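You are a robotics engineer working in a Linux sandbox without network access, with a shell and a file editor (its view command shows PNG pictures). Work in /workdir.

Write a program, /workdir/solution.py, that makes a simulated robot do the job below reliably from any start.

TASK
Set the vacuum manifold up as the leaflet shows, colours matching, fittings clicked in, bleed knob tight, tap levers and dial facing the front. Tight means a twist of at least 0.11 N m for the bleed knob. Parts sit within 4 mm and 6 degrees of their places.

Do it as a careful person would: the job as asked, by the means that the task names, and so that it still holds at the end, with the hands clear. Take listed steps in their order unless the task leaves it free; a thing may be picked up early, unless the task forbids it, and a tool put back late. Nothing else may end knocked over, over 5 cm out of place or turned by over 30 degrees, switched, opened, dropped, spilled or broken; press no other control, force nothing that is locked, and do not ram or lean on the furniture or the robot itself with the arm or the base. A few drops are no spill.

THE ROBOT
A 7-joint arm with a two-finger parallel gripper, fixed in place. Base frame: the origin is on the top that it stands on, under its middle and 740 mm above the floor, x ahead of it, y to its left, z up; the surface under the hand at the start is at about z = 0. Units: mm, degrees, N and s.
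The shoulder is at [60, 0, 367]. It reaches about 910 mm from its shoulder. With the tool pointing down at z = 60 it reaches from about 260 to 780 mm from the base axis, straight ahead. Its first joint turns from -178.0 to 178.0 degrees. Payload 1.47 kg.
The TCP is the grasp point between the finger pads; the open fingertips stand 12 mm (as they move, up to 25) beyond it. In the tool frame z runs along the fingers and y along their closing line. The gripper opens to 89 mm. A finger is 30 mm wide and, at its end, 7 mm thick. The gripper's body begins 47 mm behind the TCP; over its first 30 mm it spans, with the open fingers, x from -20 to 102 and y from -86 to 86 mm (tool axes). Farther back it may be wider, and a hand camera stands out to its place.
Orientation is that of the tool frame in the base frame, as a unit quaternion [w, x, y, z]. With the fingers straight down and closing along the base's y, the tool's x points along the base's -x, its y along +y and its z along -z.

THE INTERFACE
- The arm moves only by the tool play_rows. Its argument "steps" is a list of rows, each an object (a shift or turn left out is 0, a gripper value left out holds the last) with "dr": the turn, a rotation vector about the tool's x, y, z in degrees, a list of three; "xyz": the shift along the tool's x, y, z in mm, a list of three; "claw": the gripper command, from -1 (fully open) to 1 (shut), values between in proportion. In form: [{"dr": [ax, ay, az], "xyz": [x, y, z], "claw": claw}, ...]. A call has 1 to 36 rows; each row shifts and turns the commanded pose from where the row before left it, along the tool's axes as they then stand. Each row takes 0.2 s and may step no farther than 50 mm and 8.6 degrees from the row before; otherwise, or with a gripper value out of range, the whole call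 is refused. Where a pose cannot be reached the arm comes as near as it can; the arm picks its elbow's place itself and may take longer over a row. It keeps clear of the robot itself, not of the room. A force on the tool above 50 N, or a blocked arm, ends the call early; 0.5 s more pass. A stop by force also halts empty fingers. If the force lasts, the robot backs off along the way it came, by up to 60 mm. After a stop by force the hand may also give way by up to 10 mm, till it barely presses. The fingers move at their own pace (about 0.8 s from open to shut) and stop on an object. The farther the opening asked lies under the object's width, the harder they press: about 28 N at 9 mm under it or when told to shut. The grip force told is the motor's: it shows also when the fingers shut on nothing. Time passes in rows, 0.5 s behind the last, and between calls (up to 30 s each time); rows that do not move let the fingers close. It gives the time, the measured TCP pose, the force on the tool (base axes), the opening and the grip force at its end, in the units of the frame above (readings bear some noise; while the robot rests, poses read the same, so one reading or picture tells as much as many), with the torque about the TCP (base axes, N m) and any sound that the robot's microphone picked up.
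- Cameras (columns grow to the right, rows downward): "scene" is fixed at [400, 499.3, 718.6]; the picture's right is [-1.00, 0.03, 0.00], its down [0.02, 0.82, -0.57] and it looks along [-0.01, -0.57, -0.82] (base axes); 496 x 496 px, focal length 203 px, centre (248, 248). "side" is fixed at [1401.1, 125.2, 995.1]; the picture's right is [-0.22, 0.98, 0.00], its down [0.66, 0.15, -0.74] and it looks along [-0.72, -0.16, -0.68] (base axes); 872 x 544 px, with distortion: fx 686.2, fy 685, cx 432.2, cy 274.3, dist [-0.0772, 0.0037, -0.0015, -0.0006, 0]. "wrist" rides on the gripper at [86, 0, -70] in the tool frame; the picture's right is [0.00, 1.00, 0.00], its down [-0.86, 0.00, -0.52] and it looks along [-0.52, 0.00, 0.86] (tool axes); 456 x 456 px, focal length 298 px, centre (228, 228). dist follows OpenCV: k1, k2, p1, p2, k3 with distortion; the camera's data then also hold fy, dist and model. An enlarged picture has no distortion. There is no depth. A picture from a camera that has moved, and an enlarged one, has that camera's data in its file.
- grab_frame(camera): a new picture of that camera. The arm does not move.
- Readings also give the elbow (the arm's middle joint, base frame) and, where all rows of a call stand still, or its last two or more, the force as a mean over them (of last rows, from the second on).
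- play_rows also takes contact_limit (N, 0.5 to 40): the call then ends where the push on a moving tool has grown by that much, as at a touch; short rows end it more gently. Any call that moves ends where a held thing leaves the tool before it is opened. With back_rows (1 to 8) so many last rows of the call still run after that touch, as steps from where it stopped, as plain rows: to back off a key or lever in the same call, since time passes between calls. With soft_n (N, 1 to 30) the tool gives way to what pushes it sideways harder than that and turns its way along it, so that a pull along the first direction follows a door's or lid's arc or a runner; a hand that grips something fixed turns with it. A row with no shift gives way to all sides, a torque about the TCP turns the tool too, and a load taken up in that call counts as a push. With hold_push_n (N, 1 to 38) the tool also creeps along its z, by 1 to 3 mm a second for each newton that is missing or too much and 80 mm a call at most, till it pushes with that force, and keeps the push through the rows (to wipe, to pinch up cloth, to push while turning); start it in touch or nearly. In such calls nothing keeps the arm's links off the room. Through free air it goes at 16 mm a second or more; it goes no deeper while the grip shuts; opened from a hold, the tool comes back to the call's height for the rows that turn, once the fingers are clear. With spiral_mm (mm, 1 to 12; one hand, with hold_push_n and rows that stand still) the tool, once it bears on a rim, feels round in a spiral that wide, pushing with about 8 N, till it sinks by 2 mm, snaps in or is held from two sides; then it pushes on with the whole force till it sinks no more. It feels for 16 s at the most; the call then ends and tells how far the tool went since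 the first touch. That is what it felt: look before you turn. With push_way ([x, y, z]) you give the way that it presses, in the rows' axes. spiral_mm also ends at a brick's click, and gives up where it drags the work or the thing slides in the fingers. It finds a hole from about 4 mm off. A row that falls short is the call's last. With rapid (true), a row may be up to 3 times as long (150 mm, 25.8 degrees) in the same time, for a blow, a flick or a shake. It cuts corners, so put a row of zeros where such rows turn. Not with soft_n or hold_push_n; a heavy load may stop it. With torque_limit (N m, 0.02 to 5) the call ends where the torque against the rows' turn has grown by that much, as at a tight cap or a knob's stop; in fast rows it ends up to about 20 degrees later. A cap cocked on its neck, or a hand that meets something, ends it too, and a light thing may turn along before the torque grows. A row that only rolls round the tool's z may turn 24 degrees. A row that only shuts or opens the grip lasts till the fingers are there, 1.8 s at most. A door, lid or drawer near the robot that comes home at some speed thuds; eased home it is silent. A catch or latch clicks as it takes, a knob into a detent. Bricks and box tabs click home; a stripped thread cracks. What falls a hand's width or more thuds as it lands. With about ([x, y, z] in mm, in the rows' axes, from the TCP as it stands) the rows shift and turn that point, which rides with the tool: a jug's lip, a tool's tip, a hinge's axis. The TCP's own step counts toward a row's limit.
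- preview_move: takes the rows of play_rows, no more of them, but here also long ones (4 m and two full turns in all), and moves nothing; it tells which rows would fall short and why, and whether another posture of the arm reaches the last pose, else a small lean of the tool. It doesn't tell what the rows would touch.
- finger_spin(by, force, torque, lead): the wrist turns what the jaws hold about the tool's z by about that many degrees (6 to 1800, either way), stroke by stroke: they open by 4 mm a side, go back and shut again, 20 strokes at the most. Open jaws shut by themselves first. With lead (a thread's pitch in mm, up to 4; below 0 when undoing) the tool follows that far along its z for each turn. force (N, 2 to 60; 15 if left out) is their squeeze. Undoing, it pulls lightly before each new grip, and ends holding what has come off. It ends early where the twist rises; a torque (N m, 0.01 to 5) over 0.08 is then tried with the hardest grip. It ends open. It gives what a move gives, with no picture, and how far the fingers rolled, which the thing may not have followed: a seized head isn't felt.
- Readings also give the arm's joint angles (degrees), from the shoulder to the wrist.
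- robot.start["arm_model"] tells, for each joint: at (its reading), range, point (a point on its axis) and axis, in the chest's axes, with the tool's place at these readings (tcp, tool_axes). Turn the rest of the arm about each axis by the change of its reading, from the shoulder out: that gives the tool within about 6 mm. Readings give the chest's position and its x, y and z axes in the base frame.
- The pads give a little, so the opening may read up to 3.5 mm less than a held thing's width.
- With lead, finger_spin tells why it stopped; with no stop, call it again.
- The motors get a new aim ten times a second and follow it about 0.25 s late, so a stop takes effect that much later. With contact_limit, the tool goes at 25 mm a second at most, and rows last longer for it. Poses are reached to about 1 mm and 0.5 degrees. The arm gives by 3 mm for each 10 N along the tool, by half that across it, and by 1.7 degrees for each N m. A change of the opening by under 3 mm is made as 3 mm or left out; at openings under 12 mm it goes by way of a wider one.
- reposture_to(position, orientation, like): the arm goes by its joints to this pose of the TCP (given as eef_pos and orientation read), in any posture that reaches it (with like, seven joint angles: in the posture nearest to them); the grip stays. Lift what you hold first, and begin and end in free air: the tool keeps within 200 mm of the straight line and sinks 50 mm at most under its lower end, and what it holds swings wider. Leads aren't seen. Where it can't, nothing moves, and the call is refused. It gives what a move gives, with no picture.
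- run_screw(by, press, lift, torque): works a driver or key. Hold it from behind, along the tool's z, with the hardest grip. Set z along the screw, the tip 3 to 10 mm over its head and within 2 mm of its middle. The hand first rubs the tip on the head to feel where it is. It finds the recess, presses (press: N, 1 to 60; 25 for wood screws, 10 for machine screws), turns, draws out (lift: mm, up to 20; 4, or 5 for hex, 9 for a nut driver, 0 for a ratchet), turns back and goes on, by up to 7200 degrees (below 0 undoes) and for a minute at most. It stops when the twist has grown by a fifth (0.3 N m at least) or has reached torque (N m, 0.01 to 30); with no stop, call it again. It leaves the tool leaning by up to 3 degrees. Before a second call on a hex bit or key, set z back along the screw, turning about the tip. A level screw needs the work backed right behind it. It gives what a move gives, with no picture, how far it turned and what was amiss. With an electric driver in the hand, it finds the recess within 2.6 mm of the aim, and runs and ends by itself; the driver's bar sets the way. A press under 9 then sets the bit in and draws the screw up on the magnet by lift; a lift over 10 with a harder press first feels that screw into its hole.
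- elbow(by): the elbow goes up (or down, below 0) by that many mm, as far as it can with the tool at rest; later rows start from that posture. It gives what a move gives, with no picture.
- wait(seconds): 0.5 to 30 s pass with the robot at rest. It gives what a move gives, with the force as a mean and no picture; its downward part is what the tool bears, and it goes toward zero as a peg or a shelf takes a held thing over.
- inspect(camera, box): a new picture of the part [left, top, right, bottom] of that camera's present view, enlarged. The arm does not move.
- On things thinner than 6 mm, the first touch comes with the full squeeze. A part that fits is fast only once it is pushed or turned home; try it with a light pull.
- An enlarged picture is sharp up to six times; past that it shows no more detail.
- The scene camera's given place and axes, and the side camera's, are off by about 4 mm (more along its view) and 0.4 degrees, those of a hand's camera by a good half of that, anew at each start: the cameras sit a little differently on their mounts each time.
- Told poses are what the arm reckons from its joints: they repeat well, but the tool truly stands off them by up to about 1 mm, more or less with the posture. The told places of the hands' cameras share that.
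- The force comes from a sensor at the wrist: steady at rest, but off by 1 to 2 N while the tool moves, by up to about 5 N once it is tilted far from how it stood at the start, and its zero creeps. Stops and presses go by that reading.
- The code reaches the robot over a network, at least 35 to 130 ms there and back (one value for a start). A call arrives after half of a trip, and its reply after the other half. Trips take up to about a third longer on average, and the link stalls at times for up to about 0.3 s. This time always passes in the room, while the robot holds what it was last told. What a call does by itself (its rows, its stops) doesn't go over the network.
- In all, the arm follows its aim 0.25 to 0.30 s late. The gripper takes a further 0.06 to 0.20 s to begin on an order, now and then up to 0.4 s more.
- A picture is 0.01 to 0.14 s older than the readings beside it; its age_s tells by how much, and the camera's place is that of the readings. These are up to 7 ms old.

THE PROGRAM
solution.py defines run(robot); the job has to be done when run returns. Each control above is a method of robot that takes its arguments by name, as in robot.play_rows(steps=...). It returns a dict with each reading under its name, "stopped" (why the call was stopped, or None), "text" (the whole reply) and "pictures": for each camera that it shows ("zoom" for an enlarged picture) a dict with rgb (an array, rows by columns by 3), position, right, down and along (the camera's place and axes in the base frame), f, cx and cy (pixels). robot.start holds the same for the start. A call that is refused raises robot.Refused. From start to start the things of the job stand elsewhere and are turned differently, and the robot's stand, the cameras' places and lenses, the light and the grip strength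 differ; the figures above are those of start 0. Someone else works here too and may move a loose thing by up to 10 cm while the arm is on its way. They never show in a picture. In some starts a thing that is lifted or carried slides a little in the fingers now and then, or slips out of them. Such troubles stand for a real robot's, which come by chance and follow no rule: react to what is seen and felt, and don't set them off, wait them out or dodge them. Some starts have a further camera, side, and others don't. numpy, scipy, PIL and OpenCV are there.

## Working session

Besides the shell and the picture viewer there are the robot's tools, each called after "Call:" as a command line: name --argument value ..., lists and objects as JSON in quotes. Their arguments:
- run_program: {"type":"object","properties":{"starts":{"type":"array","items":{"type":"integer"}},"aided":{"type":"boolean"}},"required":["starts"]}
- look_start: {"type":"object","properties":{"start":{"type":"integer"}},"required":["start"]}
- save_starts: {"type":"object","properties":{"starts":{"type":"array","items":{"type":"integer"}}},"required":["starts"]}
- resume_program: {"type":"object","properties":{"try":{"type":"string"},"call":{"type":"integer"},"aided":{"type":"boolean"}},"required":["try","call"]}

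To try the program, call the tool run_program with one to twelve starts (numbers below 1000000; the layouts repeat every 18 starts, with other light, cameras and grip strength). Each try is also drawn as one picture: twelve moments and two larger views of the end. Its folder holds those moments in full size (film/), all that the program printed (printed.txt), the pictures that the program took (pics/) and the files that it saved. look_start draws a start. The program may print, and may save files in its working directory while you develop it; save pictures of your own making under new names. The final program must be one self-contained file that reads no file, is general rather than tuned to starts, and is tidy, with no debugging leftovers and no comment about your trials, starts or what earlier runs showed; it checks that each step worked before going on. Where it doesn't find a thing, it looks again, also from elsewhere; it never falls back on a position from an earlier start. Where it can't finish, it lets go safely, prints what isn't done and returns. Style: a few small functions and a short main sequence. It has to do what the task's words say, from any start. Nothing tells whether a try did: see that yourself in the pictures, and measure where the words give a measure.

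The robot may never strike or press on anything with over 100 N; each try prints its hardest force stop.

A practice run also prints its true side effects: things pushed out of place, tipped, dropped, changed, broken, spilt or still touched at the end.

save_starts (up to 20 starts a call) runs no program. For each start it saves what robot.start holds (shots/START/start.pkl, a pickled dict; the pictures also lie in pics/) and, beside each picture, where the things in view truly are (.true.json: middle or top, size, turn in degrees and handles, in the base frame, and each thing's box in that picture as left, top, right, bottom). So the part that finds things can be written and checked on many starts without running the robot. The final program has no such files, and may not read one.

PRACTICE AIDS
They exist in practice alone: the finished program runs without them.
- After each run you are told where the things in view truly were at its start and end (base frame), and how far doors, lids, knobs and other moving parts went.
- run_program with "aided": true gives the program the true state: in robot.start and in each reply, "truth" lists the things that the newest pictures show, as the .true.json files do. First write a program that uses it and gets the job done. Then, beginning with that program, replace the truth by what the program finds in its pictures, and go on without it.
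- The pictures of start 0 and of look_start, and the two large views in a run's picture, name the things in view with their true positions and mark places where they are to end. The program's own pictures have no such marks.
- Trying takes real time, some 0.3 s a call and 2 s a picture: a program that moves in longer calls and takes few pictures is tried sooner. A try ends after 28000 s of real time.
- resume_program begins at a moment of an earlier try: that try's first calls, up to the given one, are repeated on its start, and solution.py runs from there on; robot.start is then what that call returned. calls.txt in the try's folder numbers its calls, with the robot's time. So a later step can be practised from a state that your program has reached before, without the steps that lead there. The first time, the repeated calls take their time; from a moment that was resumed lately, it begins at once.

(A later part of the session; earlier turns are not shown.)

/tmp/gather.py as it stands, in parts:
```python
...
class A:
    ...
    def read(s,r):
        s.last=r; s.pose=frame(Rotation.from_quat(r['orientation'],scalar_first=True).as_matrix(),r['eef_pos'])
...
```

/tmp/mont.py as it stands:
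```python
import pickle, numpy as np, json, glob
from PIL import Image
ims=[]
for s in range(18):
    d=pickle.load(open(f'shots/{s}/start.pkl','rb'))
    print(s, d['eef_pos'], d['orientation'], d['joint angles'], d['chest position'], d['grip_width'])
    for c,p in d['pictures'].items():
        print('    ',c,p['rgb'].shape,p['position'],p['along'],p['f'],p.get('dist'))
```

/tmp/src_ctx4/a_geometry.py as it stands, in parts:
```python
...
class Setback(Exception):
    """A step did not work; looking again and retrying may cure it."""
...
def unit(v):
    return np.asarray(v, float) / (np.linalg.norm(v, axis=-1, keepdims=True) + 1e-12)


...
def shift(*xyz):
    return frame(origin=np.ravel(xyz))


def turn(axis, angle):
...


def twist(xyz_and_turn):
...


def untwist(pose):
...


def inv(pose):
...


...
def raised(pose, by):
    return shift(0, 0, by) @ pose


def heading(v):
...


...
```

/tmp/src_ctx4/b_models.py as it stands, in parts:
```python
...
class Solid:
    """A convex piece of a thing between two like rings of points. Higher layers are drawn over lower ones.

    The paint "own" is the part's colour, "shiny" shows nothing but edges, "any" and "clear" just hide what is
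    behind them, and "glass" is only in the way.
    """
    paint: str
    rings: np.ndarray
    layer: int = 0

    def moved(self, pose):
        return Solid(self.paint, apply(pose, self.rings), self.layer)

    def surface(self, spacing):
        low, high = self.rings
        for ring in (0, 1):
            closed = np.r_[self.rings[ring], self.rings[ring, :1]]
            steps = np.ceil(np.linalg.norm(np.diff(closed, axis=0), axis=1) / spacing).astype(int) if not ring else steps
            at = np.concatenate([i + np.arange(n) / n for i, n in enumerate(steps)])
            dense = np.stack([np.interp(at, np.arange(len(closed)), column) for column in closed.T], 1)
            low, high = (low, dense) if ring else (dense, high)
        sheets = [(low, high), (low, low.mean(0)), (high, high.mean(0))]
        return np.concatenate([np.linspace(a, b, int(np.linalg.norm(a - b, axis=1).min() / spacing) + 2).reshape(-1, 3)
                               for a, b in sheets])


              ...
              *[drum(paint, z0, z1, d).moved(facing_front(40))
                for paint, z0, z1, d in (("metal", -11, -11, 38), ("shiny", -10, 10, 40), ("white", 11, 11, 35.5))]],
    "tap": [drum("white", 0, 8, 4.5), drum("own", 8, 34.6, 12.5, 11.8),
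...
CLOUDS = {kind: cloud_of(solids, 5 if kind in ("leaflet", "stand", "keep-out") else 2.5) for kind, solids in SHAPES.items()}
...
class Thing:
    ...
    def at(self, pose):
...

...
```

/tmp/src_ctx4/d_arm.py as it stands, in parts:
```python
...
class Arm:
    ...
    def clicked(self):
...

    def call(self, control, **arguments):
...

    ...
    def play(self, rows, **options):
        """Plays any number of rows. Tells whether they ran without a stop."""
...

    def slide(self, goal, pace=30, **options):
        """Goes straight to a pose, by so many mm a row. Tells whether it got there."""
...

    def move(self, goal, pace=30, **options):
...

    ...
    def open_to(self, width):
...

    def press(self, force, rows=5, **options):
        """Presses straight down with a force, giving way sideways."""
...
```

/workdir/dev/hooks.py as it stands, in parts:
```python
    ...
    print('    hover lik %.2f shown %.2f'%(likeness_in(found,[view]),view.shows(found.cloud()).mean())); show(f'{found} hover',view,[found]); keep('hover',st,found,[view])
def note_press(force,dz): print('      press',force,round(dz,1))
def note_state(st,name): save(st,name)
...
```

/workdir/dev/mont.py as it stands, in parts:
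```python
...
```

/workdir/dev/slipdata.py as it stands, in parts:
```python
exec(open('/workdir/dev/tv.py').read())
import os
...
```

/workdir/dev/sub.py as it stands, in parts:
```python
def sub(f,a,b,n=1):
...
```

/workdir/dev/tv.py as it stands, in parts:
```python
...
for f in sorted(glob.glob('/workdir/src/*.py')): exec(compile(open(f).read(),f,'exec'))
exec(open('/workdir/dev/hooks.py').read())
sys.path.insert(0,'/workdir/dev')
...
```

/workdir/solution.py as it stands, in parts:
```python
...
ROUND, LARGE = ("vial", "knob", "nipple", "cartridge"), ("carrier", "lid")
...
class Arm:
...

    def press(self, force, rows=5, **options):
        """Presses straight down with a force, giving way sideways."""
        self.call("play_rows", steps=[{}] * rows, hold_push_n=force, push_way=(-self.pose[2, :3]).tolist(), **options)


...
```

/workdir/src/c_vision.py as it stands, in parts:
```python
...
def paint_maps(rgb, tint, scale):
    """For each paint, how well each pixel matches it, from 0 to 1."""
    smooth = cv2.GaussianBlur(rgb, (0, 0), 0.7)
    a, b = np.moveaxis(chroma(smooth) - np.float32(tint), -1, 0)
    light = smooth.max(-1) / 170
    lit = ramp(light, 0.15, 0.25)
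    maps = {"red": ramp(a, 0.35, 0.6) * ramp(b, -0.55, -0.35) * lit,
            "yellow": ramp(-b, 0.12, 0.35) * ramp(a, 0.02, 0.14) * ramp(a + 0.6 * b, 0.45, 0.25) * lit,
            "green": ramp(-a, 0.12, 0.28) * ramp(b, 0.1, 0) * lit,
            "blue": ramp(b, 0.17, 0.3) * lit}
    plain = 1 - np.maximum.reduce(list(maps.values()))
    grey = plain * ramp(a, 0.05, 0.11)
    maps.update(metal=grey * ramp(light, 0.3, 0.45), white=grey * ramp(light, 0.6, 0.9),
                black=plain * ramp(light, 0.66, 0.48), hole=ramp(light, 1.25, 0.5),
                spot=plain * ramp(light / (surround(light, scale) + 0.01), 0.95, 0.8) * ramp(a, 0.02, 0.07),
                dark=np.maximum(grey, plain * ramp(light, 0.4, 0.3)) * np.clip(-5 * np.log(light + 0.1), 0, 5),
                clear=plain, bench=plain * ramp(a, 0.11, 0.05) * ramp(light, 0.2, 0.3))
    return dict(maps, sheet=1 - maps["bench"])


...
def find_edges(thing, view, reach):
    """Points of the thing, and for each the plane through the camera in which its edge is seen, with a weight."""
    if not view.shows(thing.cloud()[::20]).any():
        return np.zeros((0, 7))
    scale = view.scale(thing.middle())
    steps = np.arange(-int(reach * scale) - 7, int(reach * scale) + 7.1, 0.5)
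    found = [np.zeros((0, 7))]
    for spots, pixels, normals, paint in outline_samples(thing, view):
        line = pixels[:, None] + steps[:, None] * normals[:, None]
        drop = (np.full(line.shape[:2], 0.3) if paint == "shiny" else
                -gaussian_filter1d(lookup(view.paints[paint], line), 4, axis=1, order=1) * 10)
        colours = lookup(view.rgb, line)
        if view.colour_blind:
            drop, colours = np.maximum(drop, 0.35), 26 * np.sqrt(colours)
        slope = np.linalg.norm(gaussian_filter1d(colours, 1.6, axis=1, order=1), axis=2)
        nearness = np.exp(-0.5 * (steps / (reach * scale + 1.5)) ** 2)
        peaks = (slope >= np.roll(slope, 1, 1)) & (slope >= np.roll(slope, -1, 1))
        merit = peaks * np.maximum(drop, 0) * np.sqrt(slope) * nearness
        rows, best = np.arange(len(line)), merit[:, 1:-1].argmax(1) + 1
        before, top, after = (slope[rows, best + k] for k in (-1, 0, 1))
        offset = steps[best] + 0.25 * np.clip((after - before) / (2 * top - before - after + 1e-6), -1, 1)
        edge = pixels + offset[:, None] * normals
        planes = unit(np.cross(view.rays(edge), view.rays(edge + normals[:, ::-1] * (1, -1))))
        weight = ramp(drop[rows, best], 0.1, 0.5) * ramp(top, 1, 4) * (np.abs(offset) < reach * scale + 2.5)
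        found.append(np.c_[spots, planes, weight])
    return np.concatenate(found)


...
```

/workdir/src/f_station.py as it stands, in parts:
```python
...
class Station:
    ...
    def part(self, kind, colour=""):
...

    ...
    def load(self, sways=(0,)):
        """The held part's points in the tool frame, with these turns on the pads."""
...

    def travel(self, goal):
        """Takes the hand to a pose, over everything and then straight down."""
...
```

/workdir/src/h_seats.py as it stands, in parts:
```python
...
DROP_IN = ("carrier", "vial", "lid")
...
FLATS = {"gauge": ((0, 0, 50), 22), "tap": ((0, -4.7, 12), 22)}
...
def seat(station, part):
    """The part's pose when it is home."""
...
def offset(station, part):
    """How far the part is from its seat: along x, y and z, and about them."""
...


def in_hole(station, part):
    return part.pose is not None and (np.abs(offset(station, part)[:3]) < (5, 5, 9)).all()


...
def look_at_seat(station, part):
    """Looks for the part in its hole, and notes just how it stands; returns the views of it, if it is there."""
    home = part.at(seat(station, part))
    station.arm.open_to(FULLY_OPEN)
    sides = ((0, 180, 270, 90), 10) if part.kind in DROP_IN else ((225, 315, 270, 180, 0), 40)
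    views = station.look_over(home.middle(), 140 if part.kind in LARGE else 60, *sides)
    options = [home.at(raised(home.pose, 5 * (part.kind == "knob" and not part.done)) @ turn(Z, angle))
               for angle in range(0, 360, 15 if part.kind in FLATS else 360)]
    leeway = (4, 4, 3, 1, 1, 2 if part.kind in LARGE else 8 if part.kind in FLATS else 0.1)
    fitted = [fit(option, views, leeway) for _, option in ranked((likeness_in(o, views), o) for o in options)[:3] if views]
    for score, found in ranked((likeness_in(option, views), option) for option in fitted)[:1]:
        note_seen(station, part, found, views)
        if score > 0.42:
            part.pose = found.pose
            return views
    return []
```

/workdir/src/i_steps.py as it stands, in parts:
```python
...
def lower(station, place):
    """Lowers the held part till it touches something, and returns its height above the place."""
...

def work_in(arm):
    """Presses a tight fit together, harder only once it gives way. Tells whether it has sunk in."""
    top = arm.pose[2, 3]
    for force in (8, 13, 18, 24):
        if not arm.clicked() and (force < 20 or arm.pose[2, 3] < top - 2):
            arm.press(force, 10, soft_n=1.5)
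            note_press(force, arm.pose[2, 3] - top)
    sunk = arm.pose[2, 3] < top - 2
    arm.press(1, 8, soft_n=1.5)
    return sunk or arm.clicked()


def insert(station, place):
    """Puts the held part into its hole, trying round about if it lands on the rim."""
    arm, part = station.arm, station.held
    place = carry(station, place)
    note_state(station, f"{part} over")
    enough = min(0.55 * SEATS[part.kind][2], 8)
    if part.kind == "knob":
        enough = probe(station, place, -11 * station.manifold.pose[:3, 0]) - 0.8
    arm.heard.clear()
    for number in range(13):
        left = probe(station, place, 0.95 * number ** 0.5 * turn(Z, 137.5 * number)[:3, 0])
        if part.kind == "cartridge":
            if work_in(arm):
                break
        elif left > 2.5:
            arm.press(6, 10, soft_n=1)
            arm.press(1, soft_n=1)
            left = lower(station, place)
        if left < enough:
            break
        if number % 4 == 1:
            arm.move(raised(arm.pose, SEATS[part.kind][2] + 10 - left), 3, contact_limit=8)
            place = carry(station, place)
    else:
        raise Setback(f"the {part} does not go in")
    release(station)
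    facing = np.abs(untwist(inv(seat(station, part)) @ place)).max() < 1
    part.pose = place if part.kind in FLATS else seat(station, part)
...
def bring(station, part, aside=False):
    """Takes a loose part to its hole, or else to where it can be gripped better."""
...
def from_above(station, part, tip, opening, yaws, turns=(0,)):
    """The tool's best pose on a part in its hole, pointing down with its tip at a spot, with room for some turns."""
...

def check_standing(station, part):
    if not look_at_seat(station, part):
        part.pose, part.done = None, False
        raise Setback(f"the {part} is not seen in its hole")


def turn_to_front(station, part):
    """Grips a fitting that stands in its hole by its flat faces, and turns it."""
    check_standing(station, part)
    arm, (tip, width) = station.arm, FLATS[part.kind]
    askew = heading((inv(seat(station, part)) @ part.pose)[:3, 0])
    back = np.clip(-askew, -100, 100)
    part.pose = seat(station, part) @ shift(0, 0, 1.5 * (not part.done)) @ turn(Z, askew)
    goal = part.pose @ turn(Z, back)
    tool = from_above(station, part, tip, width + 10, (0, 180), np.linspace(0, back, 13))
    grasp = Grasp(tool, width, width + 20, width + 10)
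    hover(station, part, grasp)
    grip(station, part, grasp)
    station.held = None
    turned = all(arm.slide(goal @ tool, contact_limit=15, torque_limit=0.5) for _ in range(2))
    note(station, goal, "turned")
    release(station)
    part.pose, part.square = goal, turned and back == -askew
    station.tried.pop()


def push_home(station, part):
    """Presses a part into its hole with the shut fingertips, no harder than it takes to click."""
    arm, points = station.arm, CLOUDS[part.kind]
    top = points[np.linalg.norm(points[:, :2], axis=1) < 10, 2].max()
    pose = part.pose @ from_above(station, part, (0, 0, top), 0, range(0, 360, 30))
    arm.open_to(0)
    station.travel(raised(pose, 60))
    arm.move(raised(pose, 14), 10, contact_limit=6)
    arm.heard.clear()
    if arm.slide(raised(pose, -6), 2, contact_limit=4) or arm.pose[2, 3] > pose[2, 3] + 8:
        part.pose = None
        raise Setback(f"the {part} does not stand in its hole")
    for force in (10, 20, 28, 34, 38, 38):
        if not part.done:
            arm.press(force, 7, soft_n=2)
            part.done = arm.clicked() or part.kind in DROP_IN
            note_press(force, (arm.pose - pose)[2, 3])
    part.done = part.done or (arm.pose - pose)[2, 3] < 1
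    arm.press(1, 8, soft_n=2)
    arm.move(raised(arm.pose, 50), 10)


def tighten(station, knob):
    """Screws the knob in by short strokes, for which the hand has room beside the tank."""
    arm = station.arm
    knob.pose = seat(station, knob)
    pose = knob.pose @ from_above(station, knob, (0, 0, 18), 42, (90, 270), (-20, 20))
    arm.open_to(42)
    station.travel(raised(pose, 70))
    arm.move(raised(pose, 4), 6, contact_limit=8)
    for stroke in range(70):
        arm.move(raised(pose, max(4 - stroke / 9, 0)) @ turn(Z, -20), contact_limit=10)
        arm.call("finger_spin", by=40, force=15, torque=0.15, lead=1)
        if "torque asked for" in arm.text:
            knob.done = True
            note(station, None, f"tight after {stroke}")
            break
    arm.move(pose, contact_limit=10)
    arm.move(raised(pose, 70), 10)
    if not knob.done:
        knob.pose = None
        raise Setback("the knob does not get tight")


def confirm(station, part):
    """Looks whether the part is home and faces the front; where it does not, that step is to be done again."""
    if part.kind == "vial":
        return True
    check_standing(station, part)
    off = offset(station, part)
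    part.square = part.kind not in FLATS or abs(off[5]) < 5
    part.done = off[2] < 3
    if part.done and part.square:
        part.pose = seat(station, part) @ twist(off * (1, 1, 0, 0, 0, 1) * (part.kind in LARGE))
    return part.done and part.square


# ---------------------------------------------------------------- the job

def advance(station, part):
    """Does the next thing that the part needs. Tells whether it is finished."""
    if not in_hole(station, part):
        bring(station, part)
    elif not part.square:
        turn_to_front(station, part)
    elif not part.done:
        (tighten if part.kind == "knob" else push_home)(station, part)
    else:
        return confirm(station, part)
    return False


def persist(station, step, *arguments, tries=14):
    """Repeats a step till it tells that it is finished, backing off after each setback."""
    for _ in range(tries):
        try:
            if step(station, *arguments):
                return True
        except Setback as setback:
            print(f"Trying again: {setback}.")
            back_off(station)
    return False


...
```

Call:
run_program --starts '[0]'

```text
start 0: the program ran to its end; ended at 230 s after 149 calls; force stops 0; side effects: none; picture: runs/036_start0/film.png
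truly, at the start (base frame, mm): vial carrier middle [770.0, -81.0, 38.0], turned -94.0 degrees; manifold lid middle [678.0, -222.0, 22.0], turned -88.0 degrees; red vial middle [441.0, -41.0, 30.0], turned -175.0 degrees; yellow vial middle [477.0, 23.0, 30.0], turned -148.0 degrees; green vial middle [98.0, -160.0, 30.0], turned 165.0 degrees; blue vial middle [317.0, -25.0, 30.0], turned -172.0 degrees; red tap middle [263.0, -267.0, 28.0], turned 180.0 degrees; red cartridge middle [378.0, -349.0, 9.0], turned 39.0 degrees; yellow tap middle [263.0, -215.0, 28.0], turned 180.0 degrees; yellow cartridge middle [191.0, -353.0, 9.0], turned 19.0 degrees; green tap middle [263.0, -163.0, 28.0], turned 180.0 degrees; green cartridge middle [134.0, -255.0, 9.0], turned -128.0 degrees; blue tap middle [264.0, -111.0, 28.0], turned 180.0 degrees; blue cartridge middle [197.0, -53.0, 9.0], turned 124.0 degrees; brass hose nipple middle [481.0, -308.0, 8.0], turned 115.0 degrees; small dial gauge middle [347.0, 54.0, 11.0], turned 104.0 degrees
truly, at the end (base frame, mm): vial carrier middle [770.0, -81.0, 38.0], turned -94.0 degrees; manifold lid middle [678.0, -222.0, 22.0], turned -88.0 degrees; red vial middle [441.0, -41.0, 30.0], turned -175.0 degrees; yellow vial middle [477.0, 23.0, 30.0], turned -148.0 degrees; green vial middle [98.0, -160.0, 30.0], turned 165.0 degrees; blue vial middle [317.0, -25.0, 30.0], turned -172.0 degrees; red tap middle [263.0, -267.0, 28.0], turned 180.0 degrees; red cartridge middle [378.0, -349.0, 9.0], turned 39.0 degrees; yellow tap middle [263.0, -215.0, 28.0], turned 180.0 degrees; yellow cartridge middle [191.0, -353.0, 9.0], turned 19.0 degrees; green tap middle [263.0, -163.0, 28.0], turned 180.0 degrees; green cartridge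 middle [134.0, -255.0, 9.0], turned -128.0 degrees; blue tap middle [264.0, -111.0, 28.0], turned 180.0 degrees; blue cartridge middle [197.0, -53.0, 9.0], turned 124.0 degrees; brass hose nipple middle [481.0, -308.0, 8.0], turned 115.0 degrees; small dial gauge middle [347.0, 54.0, 11.0], turned 104.0 degrees
stock missing [] lens [-0.17  0.7  -1.14  0.19 -0.16 -0.14]








































 4
```

```bash
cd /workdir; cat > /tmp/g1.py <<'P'
import sys,pickle,glob
exec('\n'.join(open(f).read() for f in sorted(glob.glob('/workdir/src/*.py'))))
np.set_printoptions(precision=2,suppress=True,linewidth=200)
data,model=pickle.load(open(sys.argv[1],'rb'))
for tilt,yaw,seq in data:
    print(tilt,yaw,seq[0][1][:3,3],seq[0][2])
    for a,b in zip(seq,seq[1:]):
        print('  cmd',b[0],'moved',(b[1]-a[1])[:3,3],'rot',untwist(b[1]@inv(a[1]))[3:],'dq',b[2]-a[2],'F',b[3],'M',b[4],b[5])
P
python3 /tmp/g1.py runs/036_start0/give.pkl
```

```text
0 100 [620.23  48.94  25.13] [  5.6  46.6  -0.7 103.6   1.7  29.8  83.6]
  cmd (0, 0, -3) moved [ 0.1  0.1 -0.1] rot [-0.16 -0.01 -0.16] dq [ 0.2  0.  -0.2 -0.1  0.   0.1  0.2] F [-3.7  0.   6.4] M [-0.1   0.05 -0.04] None
  cmd (0, 0, -3) moved [0. 0. 0.] rot [-0.09  0.07  0.09] dq [ 0.1  0.1 -0.1 -0.1  0.   0.1  0.1] F [-7.2 -0.1 12.6] M [-0.16  0.17 -0.08] None
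  cmd (2, 0, 0) moved [ 1.1 -0.1 -0.2] rot [-0.   -0.   -0.09] dq [ 0.   0.1  0.  -0.3  0.   0.1  0. ] F [-7.7 -0.1 12.9] M [-0.16  0.15 -0.08] None
  cmd (-2, 0, 0) moved [-0.1  0.   0. ] rot [ 0.01 -0.16 -0.  ] dq [ 0.   0.   0.   0.2  0.  -0.3  0. ] F [-5.3  0.8 11.6] M [-0.14  0.12 -0.08] None
  cmd (0, 2, 0) moved [0. 0. 0.] rot [ 0.09 -0.07  0.  ] dq [ 0.  -0.1  0.   0.2  0.  -0.2  0. ] F [-3.4 -1.1 10.6] M [-0.12  0.07 -0.01] None
  cmd (0, -2, 0) moved [0. 0. 0.] rot [ 0.01 -0.16  0.16] dq [0. 0. 0. 0. 0. 0. 0.] F [-3.   0.3 10.6] M [-0.19  0.09 -0.05] None
  cmd (0, 0, 3) moved [0. 0. 0.] rot [0.07 0.09 0.  ] dq [-0.2  0.   0.1 -0.1  0.1  0.1 -0.3] F [-1.7  0.9  5.3] M [-0.08  0.02 -0.02] None
  cmd (0, 0, 3) moved [-1.8 -0.5  0.3] rot [-0.01  0.16  0.  ] dq [ 0.  -0.2  0.1  0.4  0.   0.  -0.1] F [ 0.  -0.1  0.2] M [-0.01  0.02  0.  ] None
45 90 [620.53  65.14  28.13] [ 27.3  60.4  -8.4  82.8 -38.8  63.  138.2]
  cmd (0, 0, -3) moved [0.  0.1 0. ] rot [-0.11  0.04 -0.11] dq [ 0.1  0.2 -0.1 -0.3  0.1  0.3 -0.1] F [-4.   0.   6.7] M [-0.06 -0.01  0.1 ] None
  cmd (0, 0, -3) moved [ 0.1 -0.1  0. ] rot [0.11 0.08 0.4 ] dq [-0.1 -0.2  0.   0.4 -0.1 -0.5 -0.1] F [-8.  -0.5 13.7] M [-0.07  0.08  0.06] None
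  cmd (2, 0, 0) moved [ 0.6  0.  -0.2] rot [-0.    0.15 -0.06] dq [ 0.   0.1  0.1 -0.3  0.1  0.3 -0.2] F [-9.5  0.1 14.7] M [-0.11  0.12  0.07] None
  cmd (-2, 0, 0) moved [-0.1  0.   0.1] rot [ 0.07 -0.29 -0.06] dq [ 0.  -0.2 -0.1  0.4 -0.1 -0.4  0.3] F [-6.2 -0.2 12.5] M [-0.13  0.05  0.05] None
  cmd (0, 2, 0) moved [ 0.   0.1 -0.1] rot [-0.15 -0.   -0.  ] dq [ 0.2  0.2 -0.1 -0.2  0.   0.2  0. ] F [-5.9 -1.9 12.9] M [-0.14  0.03  0.09] None
  cmd (0, -2, 0) moved [ 0.  -0.1  0.1] rot [ 0.22 -0.07  0.03] dq [-0.1 -0.2  0.   0.2  0.  -0.2  0. ] F [-6.2 -0.2 12.8] M [-0.1   0.02  0.08] None
  cmd (0, 0, 3) moved [-0.1 -0.1  0. ] rot [ 0.11 -0.04  0.11] dq [-0.1 -0.2  0.   0.3 -0.1 -0.3  0. ] F [-2.5 -0.1  6. ] M [-0.03 -0.06  0.09] None
  cmd (0, 0, 3) moved [-1.   0.   0.1] rot [0.07 0.14 0.12] dq [ 0.  -0.2  0.1  0.4  0.  -0.2  0. ] F [-0.9 -0.5  0.5] M [ 0.02 -0.1   0.1 ] None
45 270 [620.63  31.34  28.33] [ -17.9   55.9    8.6   91.8   46.6   54.9 -137.8]
  cmd (0, 0, -3) moved [0. 0. 0.] rot [ 0.08 -0.14  0.12] dq [-0.1  0.1  0.   0.   0.   0.  -0.2] F [-0.2 -0.6  4.8] M [0.18 0.15 0.15] None
  cmd (0, 0, -3) moved [ 0.1 -0.1  0. ] rot [0.11 0.04 0.11] dq [-0.1  0.1  0.1 -0.2 -0.1  0.2  0. ] F [-3.5 -0.9 11.8] M [0.19 0.25 0.18] None
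  cmd (2, 0, 0) moved [ 0.6  0.2 -0.3] rot [0.18 0.33 0.05] dq [ 0.1  0.3 -0.1 -0.5 -0.3  0.4  0.4] F [-7.3 -1.  13.6] M [0.19 0.35 0.21] None
  cmd (-2, 0, 0) moved [-0.2  0.   0.1] rot [-0.14 -0.29  0.06] dq [-0.1 -0.2  0.1  0.3  0.2 -0.3 -0.3] F [-3.9 -0.6 11.7] M [0.18 0.24 0.21] None
  cmd (0, 2, 0) moved [0.  0.1 0. ] rot [-0.22 -0.01 -0.18] dq [ 0.1 -0.1 -0.1  0.1  0.  -0.2  0.1] F [-4.3 -2.7 12. ] M [0.14 0.25 0.18] None
  cmd (0, -2, 0) moved [ 0.1 -0.1  0. ] rot [ 0.18 -0.03  0.07] dq [-0.1  0.1  0.1  0.   0.   0.1 -0.1] F [-3.4 -0.6 11.7] M [0.16 0.27 0.19] None
  cmd (0, 0, 3) moved [-0.1  0.   0. ] rot [-0.11 -0.04 -0.11] dq [ 0.  -0.1  0.   0.1  0.  -0.2  0. ] F [ 0.  -0.2  4.9] M [0.14 0.16 0.18] None
  cmd (0, 0, 3) moved [-0.9  0.   0.3] rot [-0.08  0.14 -0.12] dq [ 0.  -0.2  0.   0.3  0.  -0.1  0.1] F [ 1.2 -0.1 -0.6] M [0.13 0.11 0.15] None
30 130 [612.23  58.34  29.03] [ 22.2  44.7 -13.1 111.9 -60.7  20.  120.9]
  cmd (0, 0, -3) moved [0. 0. 0.] rot [0. 0. 0.] dq [ 0.1  0.   0.   0.   0.1  0.  -0.1] F [-3.7 -0.5  7.1] M [0.03 0.03 0.05] None
  cmd (0, 0, -3) moved [ 0.1  0.  -0.1] rot [0. 0. 0.] dq [-0.1  0.1  0.  -0.1  0.1  0.1 -0.1] F [-6.8 -1.  13.7] M [0.06 0.14 0.05] None
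  cmd (2, 0, 0) moved [1.1 0.1 0.1] rot [-0.08  0.16  0.06] dq [-0.2  0.1  0.3 -0.2  0.4  0.2 -0.5] F [-9.1 -1.  14.6] M [0.04 0.14 0.06] None
  cmd (-2, 0, 0) moved [-0.1  0.   0. ] rot [ 0.05 -0.15  0.04] dq [ 0.2  0.  -0.2  0.  -0.3 -0.1  0.3] F [-5.1 -1.1 12.8] M [0.07 0.06 0.08] None
  cmd (0, 2, 0) moved [0.  0.1 0. ] rot [-0.19  0.05 -0.2 ] dq [ 0.1  0.   0.  -0.1  0.2  0.3  0. ] F [-5.2 -2.7 12.5] M [0.   0.02 0.09] None
  cmd (0, -2, 0) moved [ 0.  -0.1  0. ] rot [ 0.1  -0.05  0.03] dq [-0.1  0.   0.   0.1 -0.1 -0.2  0. ] F [-5.  -1.1 12.4] M [0.05 0.04 0.04] None
  cmd (0, 0, 3) moved [0.  0.  0.1] rot [ 0.11 -0.02  0.07] dq [ 0.   0.  -0.1  0.   0.  -0.1  0.1] F [-1.8 -0.2  6.3] M [ 0.03 -0.03  0.02] None
  cmd (0, 0, 3) moved [-1.1 -0.2 -0.1] rot [-0.05  0.15 -0.04] dq [ 0.  -0.2  0.1  0.2  0.   0.  -0.2] F [-0.5 -0.2  0.6] M [ 0.01 -0.05  0.02] None
```

```bash
cd /workdir; rm -f /tmp/m.png; R=runs/035_start10; ls $R | grep ^v | head -80 | tr '\n' ' '; python3 dev/mont.py /tmp/m.png 4 380 $R/v00[1-7]* $(ls $R/v*cartridge_held* | head -9)
```

```text
v001_knob_hover.jpg v002_knob_held.jpg v003_knob_held.jpg v004_knob_held.jpg v005_knob_held.jpg v006_knob_seen.jpg v007_knob_seen.jpg v008_nipple_hover.jpg v009_nipple_held.jpg v010_nipple_hover.jpg v011_nipple_held.jpg v012_nipple_held.jpg v013_nipple_held.jpg v014_nipple_seen.jpg v015_nipple_seen.jpg v016_gauge_hover.jpg v017_gauge_held.jpg v018_gauge_hover.jpg v019_gauge_held.jpg v020_gauge_seen.jpg v021_gauge_seen.jpg v022_gauge_seen.jpg v023_gauge_seen.jpg v024_gauge_seen.jpg v025_gauge_seen.jpg v026_gauge_seen.jpg v027_gauge_seen.jpg v028_gauge_seen.jpg v029_gauge_seen.jpg v030_gauge_seen.jpg v031_gauge_seen.jpg v032_gauge_seen.jpg v033_gauge_seen.jpg v034_red_tap_hover.jpg v035_red_tap_held.jpg v036_red_tap_seen.jpg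 v037_red_tap_seen.jpg v038_yellow_tap_hover.jpg v039_yellow_tap_held.jpg v040_yellow_tap_seen.jpg v041_yellow_tap_seen.jpg v042_green_tap_hover.jpg v043_green_tap_held.jpg v044_green_tap_seen.jpg v045_green_tap_seen.jpg v046_blue_tap_hover.jpg v047_blue_tap_held.jpg v048_blue_tap_seen.jpg v049_blue_tap_seen.jpg v050_red_cartridge_hover.jpg v051_red_cartridge_held.jpg v052_red_cartridge_held.jpg v053_red_cartridge_seen.jpg v054_red_cartridge_seen.jpg v055_red_cartridge_seen.jpg v056_red_cartridge_seen.jpg v057_red_cartridge_hover.jpg v058_red_cartridge_held.jpg v059_red_cartridge_held.jpg v060_red_cartridge_held.jpg v061_red_cartridge_seen.jpg v062_red_cartridge_seen.jpg v063_yellow_cartridge_hover.jpg v064_yellow_cartridge_held.jpg v065_yellow_cartridge_hover.jpg v066_yellow_cartridge_held.jpg v067_yellow_cartridge_held.jpg v068_yellow_cartridge_seen.jpg v069_yellow_cartridge_seen.jpg v070_green_cartridge_hover.jpg v071_green_cartridge_held.jpg v072_green_cartridge_seen.jpg v073_green_cartridge_seen.jpg v074_blue_cartridge_hover.jpg v075_blue_cartridge_held.jpg v076_blue_cartridge_held.jpg v077_blue_cartridge_hover.jpg v078_blue_cartridge_held.jpg v079_blue_cartridge_hover.jpg v080_blue_cartridge_held.jpg 
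```

View /tmp/m.png

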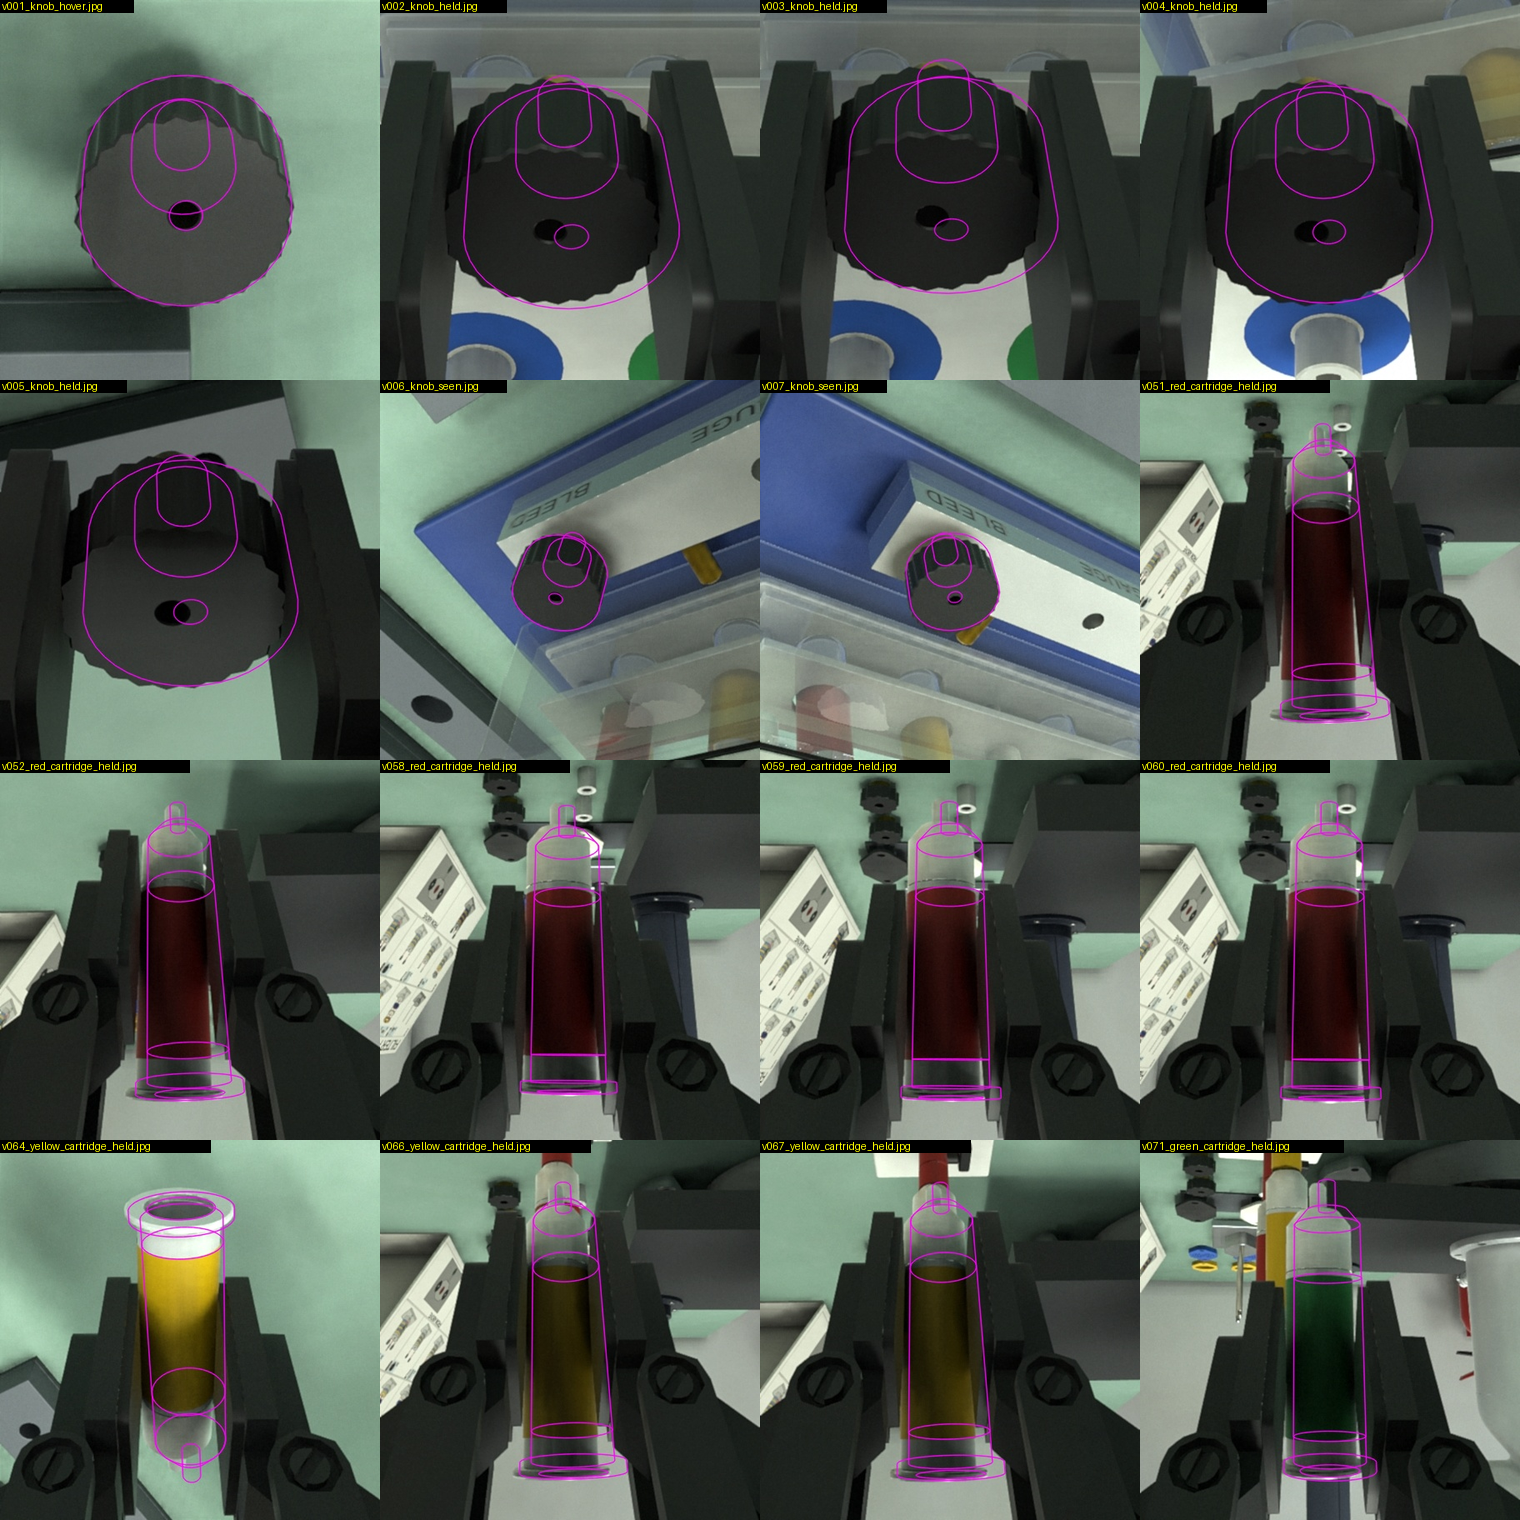

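```bash
cd /workdir; cp -r src /tmp/src_ctx5; cat > /tmp/e1.py <<'P'
import sys; sys.path.insert(0,'/workdir/dev')
from sub import sub
sub('src/d_arm.py','''    def press(self, force, rows=5, **options):
        """Presses straight down with a force, giving way sideways."""
        self.call("play_rows", steps=[{}] * rows, hold_push_n=force, push_way=(-self.pose[2, :3]).tolist(), **options)
''','''    def press(self, force, depth=12, aside=(0, 0, 0)):
        """Presses down till a click, a force or a depth, and eases off again. Returns how far the tool sank.

        Under load the arm gives outward, so each step steers the tool back to its line, or so much beside that.
        """
        start, rest, sent, gone = self.pose, self.force, np.zeros(3), np.zeros(3)
        down = -Z - 0.5 * unit((start[:3, 3] - self.shoulder) * (1, 1, 0))
        for _ in range(24):
            load = self.force - rest
            if self.clicked() or load[2] > force or -gone[2] > depth:
                break
            step = 2.2 * down + np.clip(aside - gone + 0.6 * load, -2, 2) * (1, 1, 0)
            if not self.play([{"xyz": (step @ start[:3, :3]).tolist()}]):
                return -gone[2]
            sent, gone = sent + step, (self.pose - start)[:3, 3]
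            note_press(self, rest, sent, gone)
        self.play([{"xyz": ((gone - sent) @ start[:3, :3] / 4).tolist()}] * 4)
        note_press(self, rest, None, (self.pose - start)[:3, 3])
        return -gone[2]
''')
sub('src/b_models.py','(("metal", -11, -11, 38)','(("mirror", -11, -11, 38)')
sub('src/b_models.py','''    The paint "own" is the part's colour, "shiny" shows nothing but edges, "any" and "clear" just hide what is
    behind them, and "glass" is only in the way.''','''    The paint "own" is the part's colour, "shiny" shows nothing but edges and "mirror" little more, "any" and "clear"
    just hide what is behind them, and "glass" is only in the way.''')
sub('src/c_vision.py','''    return dict(maps, sheet=1 - maps["bench"])''','''    return dict(maps, sheet=1 - maps["bench"], mirror=np.maximum(0.5, maps["metal"] - maps["white"] / 2))''')
sub('src/c_vision.py','''if paint == "shiny" else''','''if paint in ("shiny", "mirror") else''')
sub('src/h_seats.py','''    options = [home.at(raised(home.pose, 5 * (part.kind == "knob" and not part.done)) @ turn(Z, angle))
               for angle in range(0, 360, 15 if part.kind in FLATS else 360)]
''','''    angles = range(0, 360, 15 if part.kind in FLATS else 360)
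    if part.kind == "gauge" and in_hole(station, part):
        angles = azimuth(station, part) + np.arange(-45, 46, 15)
    options = [home.at(raised(home.pose, 4 * (not part.done and part.kind not in DROP_IN)) @ turn(Z, angle))
               for angle in angles]
''')
sub('src/h_seats.py','''    leeway = (4, 4, 3, 1, 1, 2 if''','''    lean = 0.3 if part.kind in LARGE else 3
    leeway = (4, 4, 3, lean, lean, 2 if''')
sub('src/h_seats.py','''def in_hole(station, part):''','''def azimuth(station, part):
    return heading((inv(seat(station, part)) @ part.pose)[:3, 0])


def in_hole(station, part):''')
f='src/i_steps.py'
s=open(f).read()
a=s.index('def work_in'); b=s.index('def insert')
s=s[:a]+s[b:]
a=s.index('def check_standing'); b=s.index('def turn_to_front')
s=s[:a]+s[b:]
a=s.index('def push_home'); b=s.index('def tighten')
s=s[:a]+'''def push_home(station, part):
    """Presses a part into its hole with the shut fingertips, no harder than it takes to click, and sets it upright."""
    arm, points = station.arm, CLOUDS[part.kind]
    top = points[np.linalg.norm(points[:, :2], axis=1) < 10, 2].max()
    lean = part.pose[:3, 2] * (top, top, 0) * (part.kind == "cartridge")
    part.pose = seat(station, part) @ turn(Z, azimuth(station, part))
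    pose = shift(lean) @ part.pose @ from_above(station, part, (0, 0, top), 0, range(0, 360, 30))
    arm.open_to(0)
    station.travel(raised(pose, 60))
    arm.move(raised(pose, 14), 10, contact_limit=6)
    arm.heard.clear()
    if arm.slide(raised(pose, -6), 2, contact_limit=4) or arm.pose[2, 3] > pose[2, 3] + 9:
        part.pose = None
        raise Setback(f"the {part} does not stand in its hole")
    height = (arm.pose - pose)[2, 3]
    height -= arm.press(8 if part.kind in DROP_IN else 39, aside=-lean)
    part.done = arm.clicked() or height < 2
    note_pushed(station, height, lean)
    arm.move(raised(arm.pose, 50), 10)


'''+s[b:]
a=s.index('def confirm'); b=s.index('def persist')
s=s[:a]+'''# ---------------------------------------------------------------- the job

def advance(station, part):
    """Does the next thing that the part needs. Tells whether it is finished."""
    if not in_hole(station, part):
        bring(station, part)
    elif part.kind == "vial":
        return True
    elif not look_at_seat(station, part):
        part.pose = None
        raise Setback(f"the {part} is not seen in its hole")
    elif part.kind in FLATS and (not part.square or abs(azimuth(station, part)) > 7):
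        turn_to_front(station, part)
    elif not part.done or offset(station, part)[2] > 3.5:
        (tighten if part.kind == "knob" else push_home)(station, part)
    else:
        part.pose = seat(station, part) @ twist(offset(station, part) * (1, 1, 0, 0, 0, 1) * (part.kind in LARGE))
        return True
    return False


'''+s[b:]
open(f,'w').write(s)
sub(f,'''    check_standing(station, part)
    arm, (tip, width) = station.arm, FLATS[part.kind]
    askew = heading((inv(seat(station, part)) @ part.pose)[:3, 0])
''','''    arm, (tip, width), askew = station.arm, FLATS[part.kind], azimuth(station, part)
''')
sub(f,'''            if work_in(arm):
                break
        elif left > 2.5:
            arm.press(6, 10, soft_n=1)
            arm.press(1, soft_n=1)
            left = lower(station, place)
        if left < enough:
''','''            if arm.press(19, 3.3) > 2.2:
                break
        elif left > 2.5:
            left -= arm.press(5)
        if left < enough or arm.clicked():
''')
P
python3 /tmp/e1.py; python3 - <<'P'
import sys; sys.path.insert(0,'/workdir/dev')
from sub import sub
sub('/workdir/dev/hooks.py',"def note_press(force,dz): print('      press',force,round(dz,1))","""def note_press(arm,rest,sent,gone): print('      .',(arm.force-rest).round(1),gone.round(1),'eased' if sent is None else sent.round(1),'SNAP' if arm.clicked() else '',arm.stopped or '')
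def note_pushed(st,height,lean): print('    pushed to %.1f'%height,'lean',lean.round(1),'SNAP' if st.arm.clicked() else 'SILENT')""")
P
sed -n '/^def insert/,/^def plan/p' src/i_steps.py; cat dev/kview.py dev/slipdata.py
```

```text
def insert(station, place):
    """Puts the held part into its hole, trying round about if it lands on the rim."""
    arm, part = station.arm, station.held
    place = carry(station, place)
    note_state(station, f"{part} over")
    enough = min(0.55 * SEATS[part.kind][2], 8)
    if part.kind == "knob":
        enough = probe(station, place, -11 * station.manifold.pose[:3, 0]) - 0.8
    arm.heard.clear()
    for number in range(13):
        left = probe(station, place, 0.95 * number ** 0.5 * turn(Z, 137.5 * number)[:3, 0])
        if part.kind == "cartridge":
            if arm.press(19, 3.3) > 2.2:
                break
        elif left > 2.5:
            left -= arm.press(5)
        if left < enough or arm.clicked():
            break
        if number % 4 == 1:
            arm.move(raised(arm.pose, SEATS[part.kind][2] + 10 - left), 3, contact_limit=8)
            place = carry(station, place)
    else:
        raise Setback(f"the {part} does not go in")
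    release(station)
    facing = np.abs(untwist(inv(seat(station, part)) @ place)).max() < 1
    part.pose = place if part.kind in FLATS else seat(station, part)
    part.square = part.kind not in FLATS or (facing and station.grasp.width == FLATS[part.kind][1])
    part.done = part.kind in DROP_IN or arm.clicked()


def plan(station, part, aside):
exec(open('/workdir/dev/tv.py').read())
def K(f):
    d=pickle.load(open(f,'rb')); vs=[unpack(p,d['lens'],d['tint']) for p in d['views']]; return d,vs,Thing(d['kind'],d['colour'],d['pose'])
if __name__=='__main__':
    ims=[]
    for f in sys.argv[2:]:
        d,vs,t=K(f)
        for v in vs:
            im=overlay(v,[t]); im=cv2.resize(im,(456,456),interpolation=cv2.INTER_AREA); cv2.putText(im,f.split('start')[1][:-4],(30,12),0,.45,(255,255,0),1); ims.append(im)
    mont(ims,'/tmp/m.png',int(sys.argv[1]),None if int(sys.argv[1])<4 else 380)
exec(open('/workdir/dev/tv.py').read())
import os
def lens_of(run):
    f=sorted(glob.glob(f'runs/{run}/k*stock*'))
    if f: d=pickle.load(open(f[0],'rb')); v=unpack(d['views'][2],CAMERA,d['tint'])
    else:
        p=pickle.load(open(f"shots/{run.split('start')[1]}/start.pkl",'rb'))['pictures']['wrist']; v=mk([p],bench_tint(p['rgb']))
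    v.fingers[:]=0; lens=CAMERA.copy()
    fit(Thing("fingers", pose=v.tool), [v], (0.01,) * 6, reaches=(6, 4, 2, 1, 0.6, 0.6), lens=lens, lens_leeway=(2, 2, 4, 0.01, 0.01, 0.3))
    return lens
def load(pat):
    L={}; out=[]
    for f in sorted(glob.glob(pat)):
        run=f.split('/')[1]
        if run not in L: L[run]=lens_of(run)
        d=pickle.load(open(f,'rb')); out.append((f[5:-4].replace('_start','/'),unpack(d['views'][0],L[run],d['tint']),Thing(d['kind'],d['colour'],d['pose'])))
    return out
def rel(v,a,b):
    "motion a->b in tool axes: foot shift across/along the part, turn about y"
    u=untwist(inv(v.tool)@b.pose@inv(a.pose)@v.tool); dz=a.pose[:3,2]; dx=np.cross(v.tool[:3,1],dz); s=(b.pose-a.pose)[:3,3]
    return np.array([s@dx,s@v.tool[:3,1],s@dz,u[4]])
```

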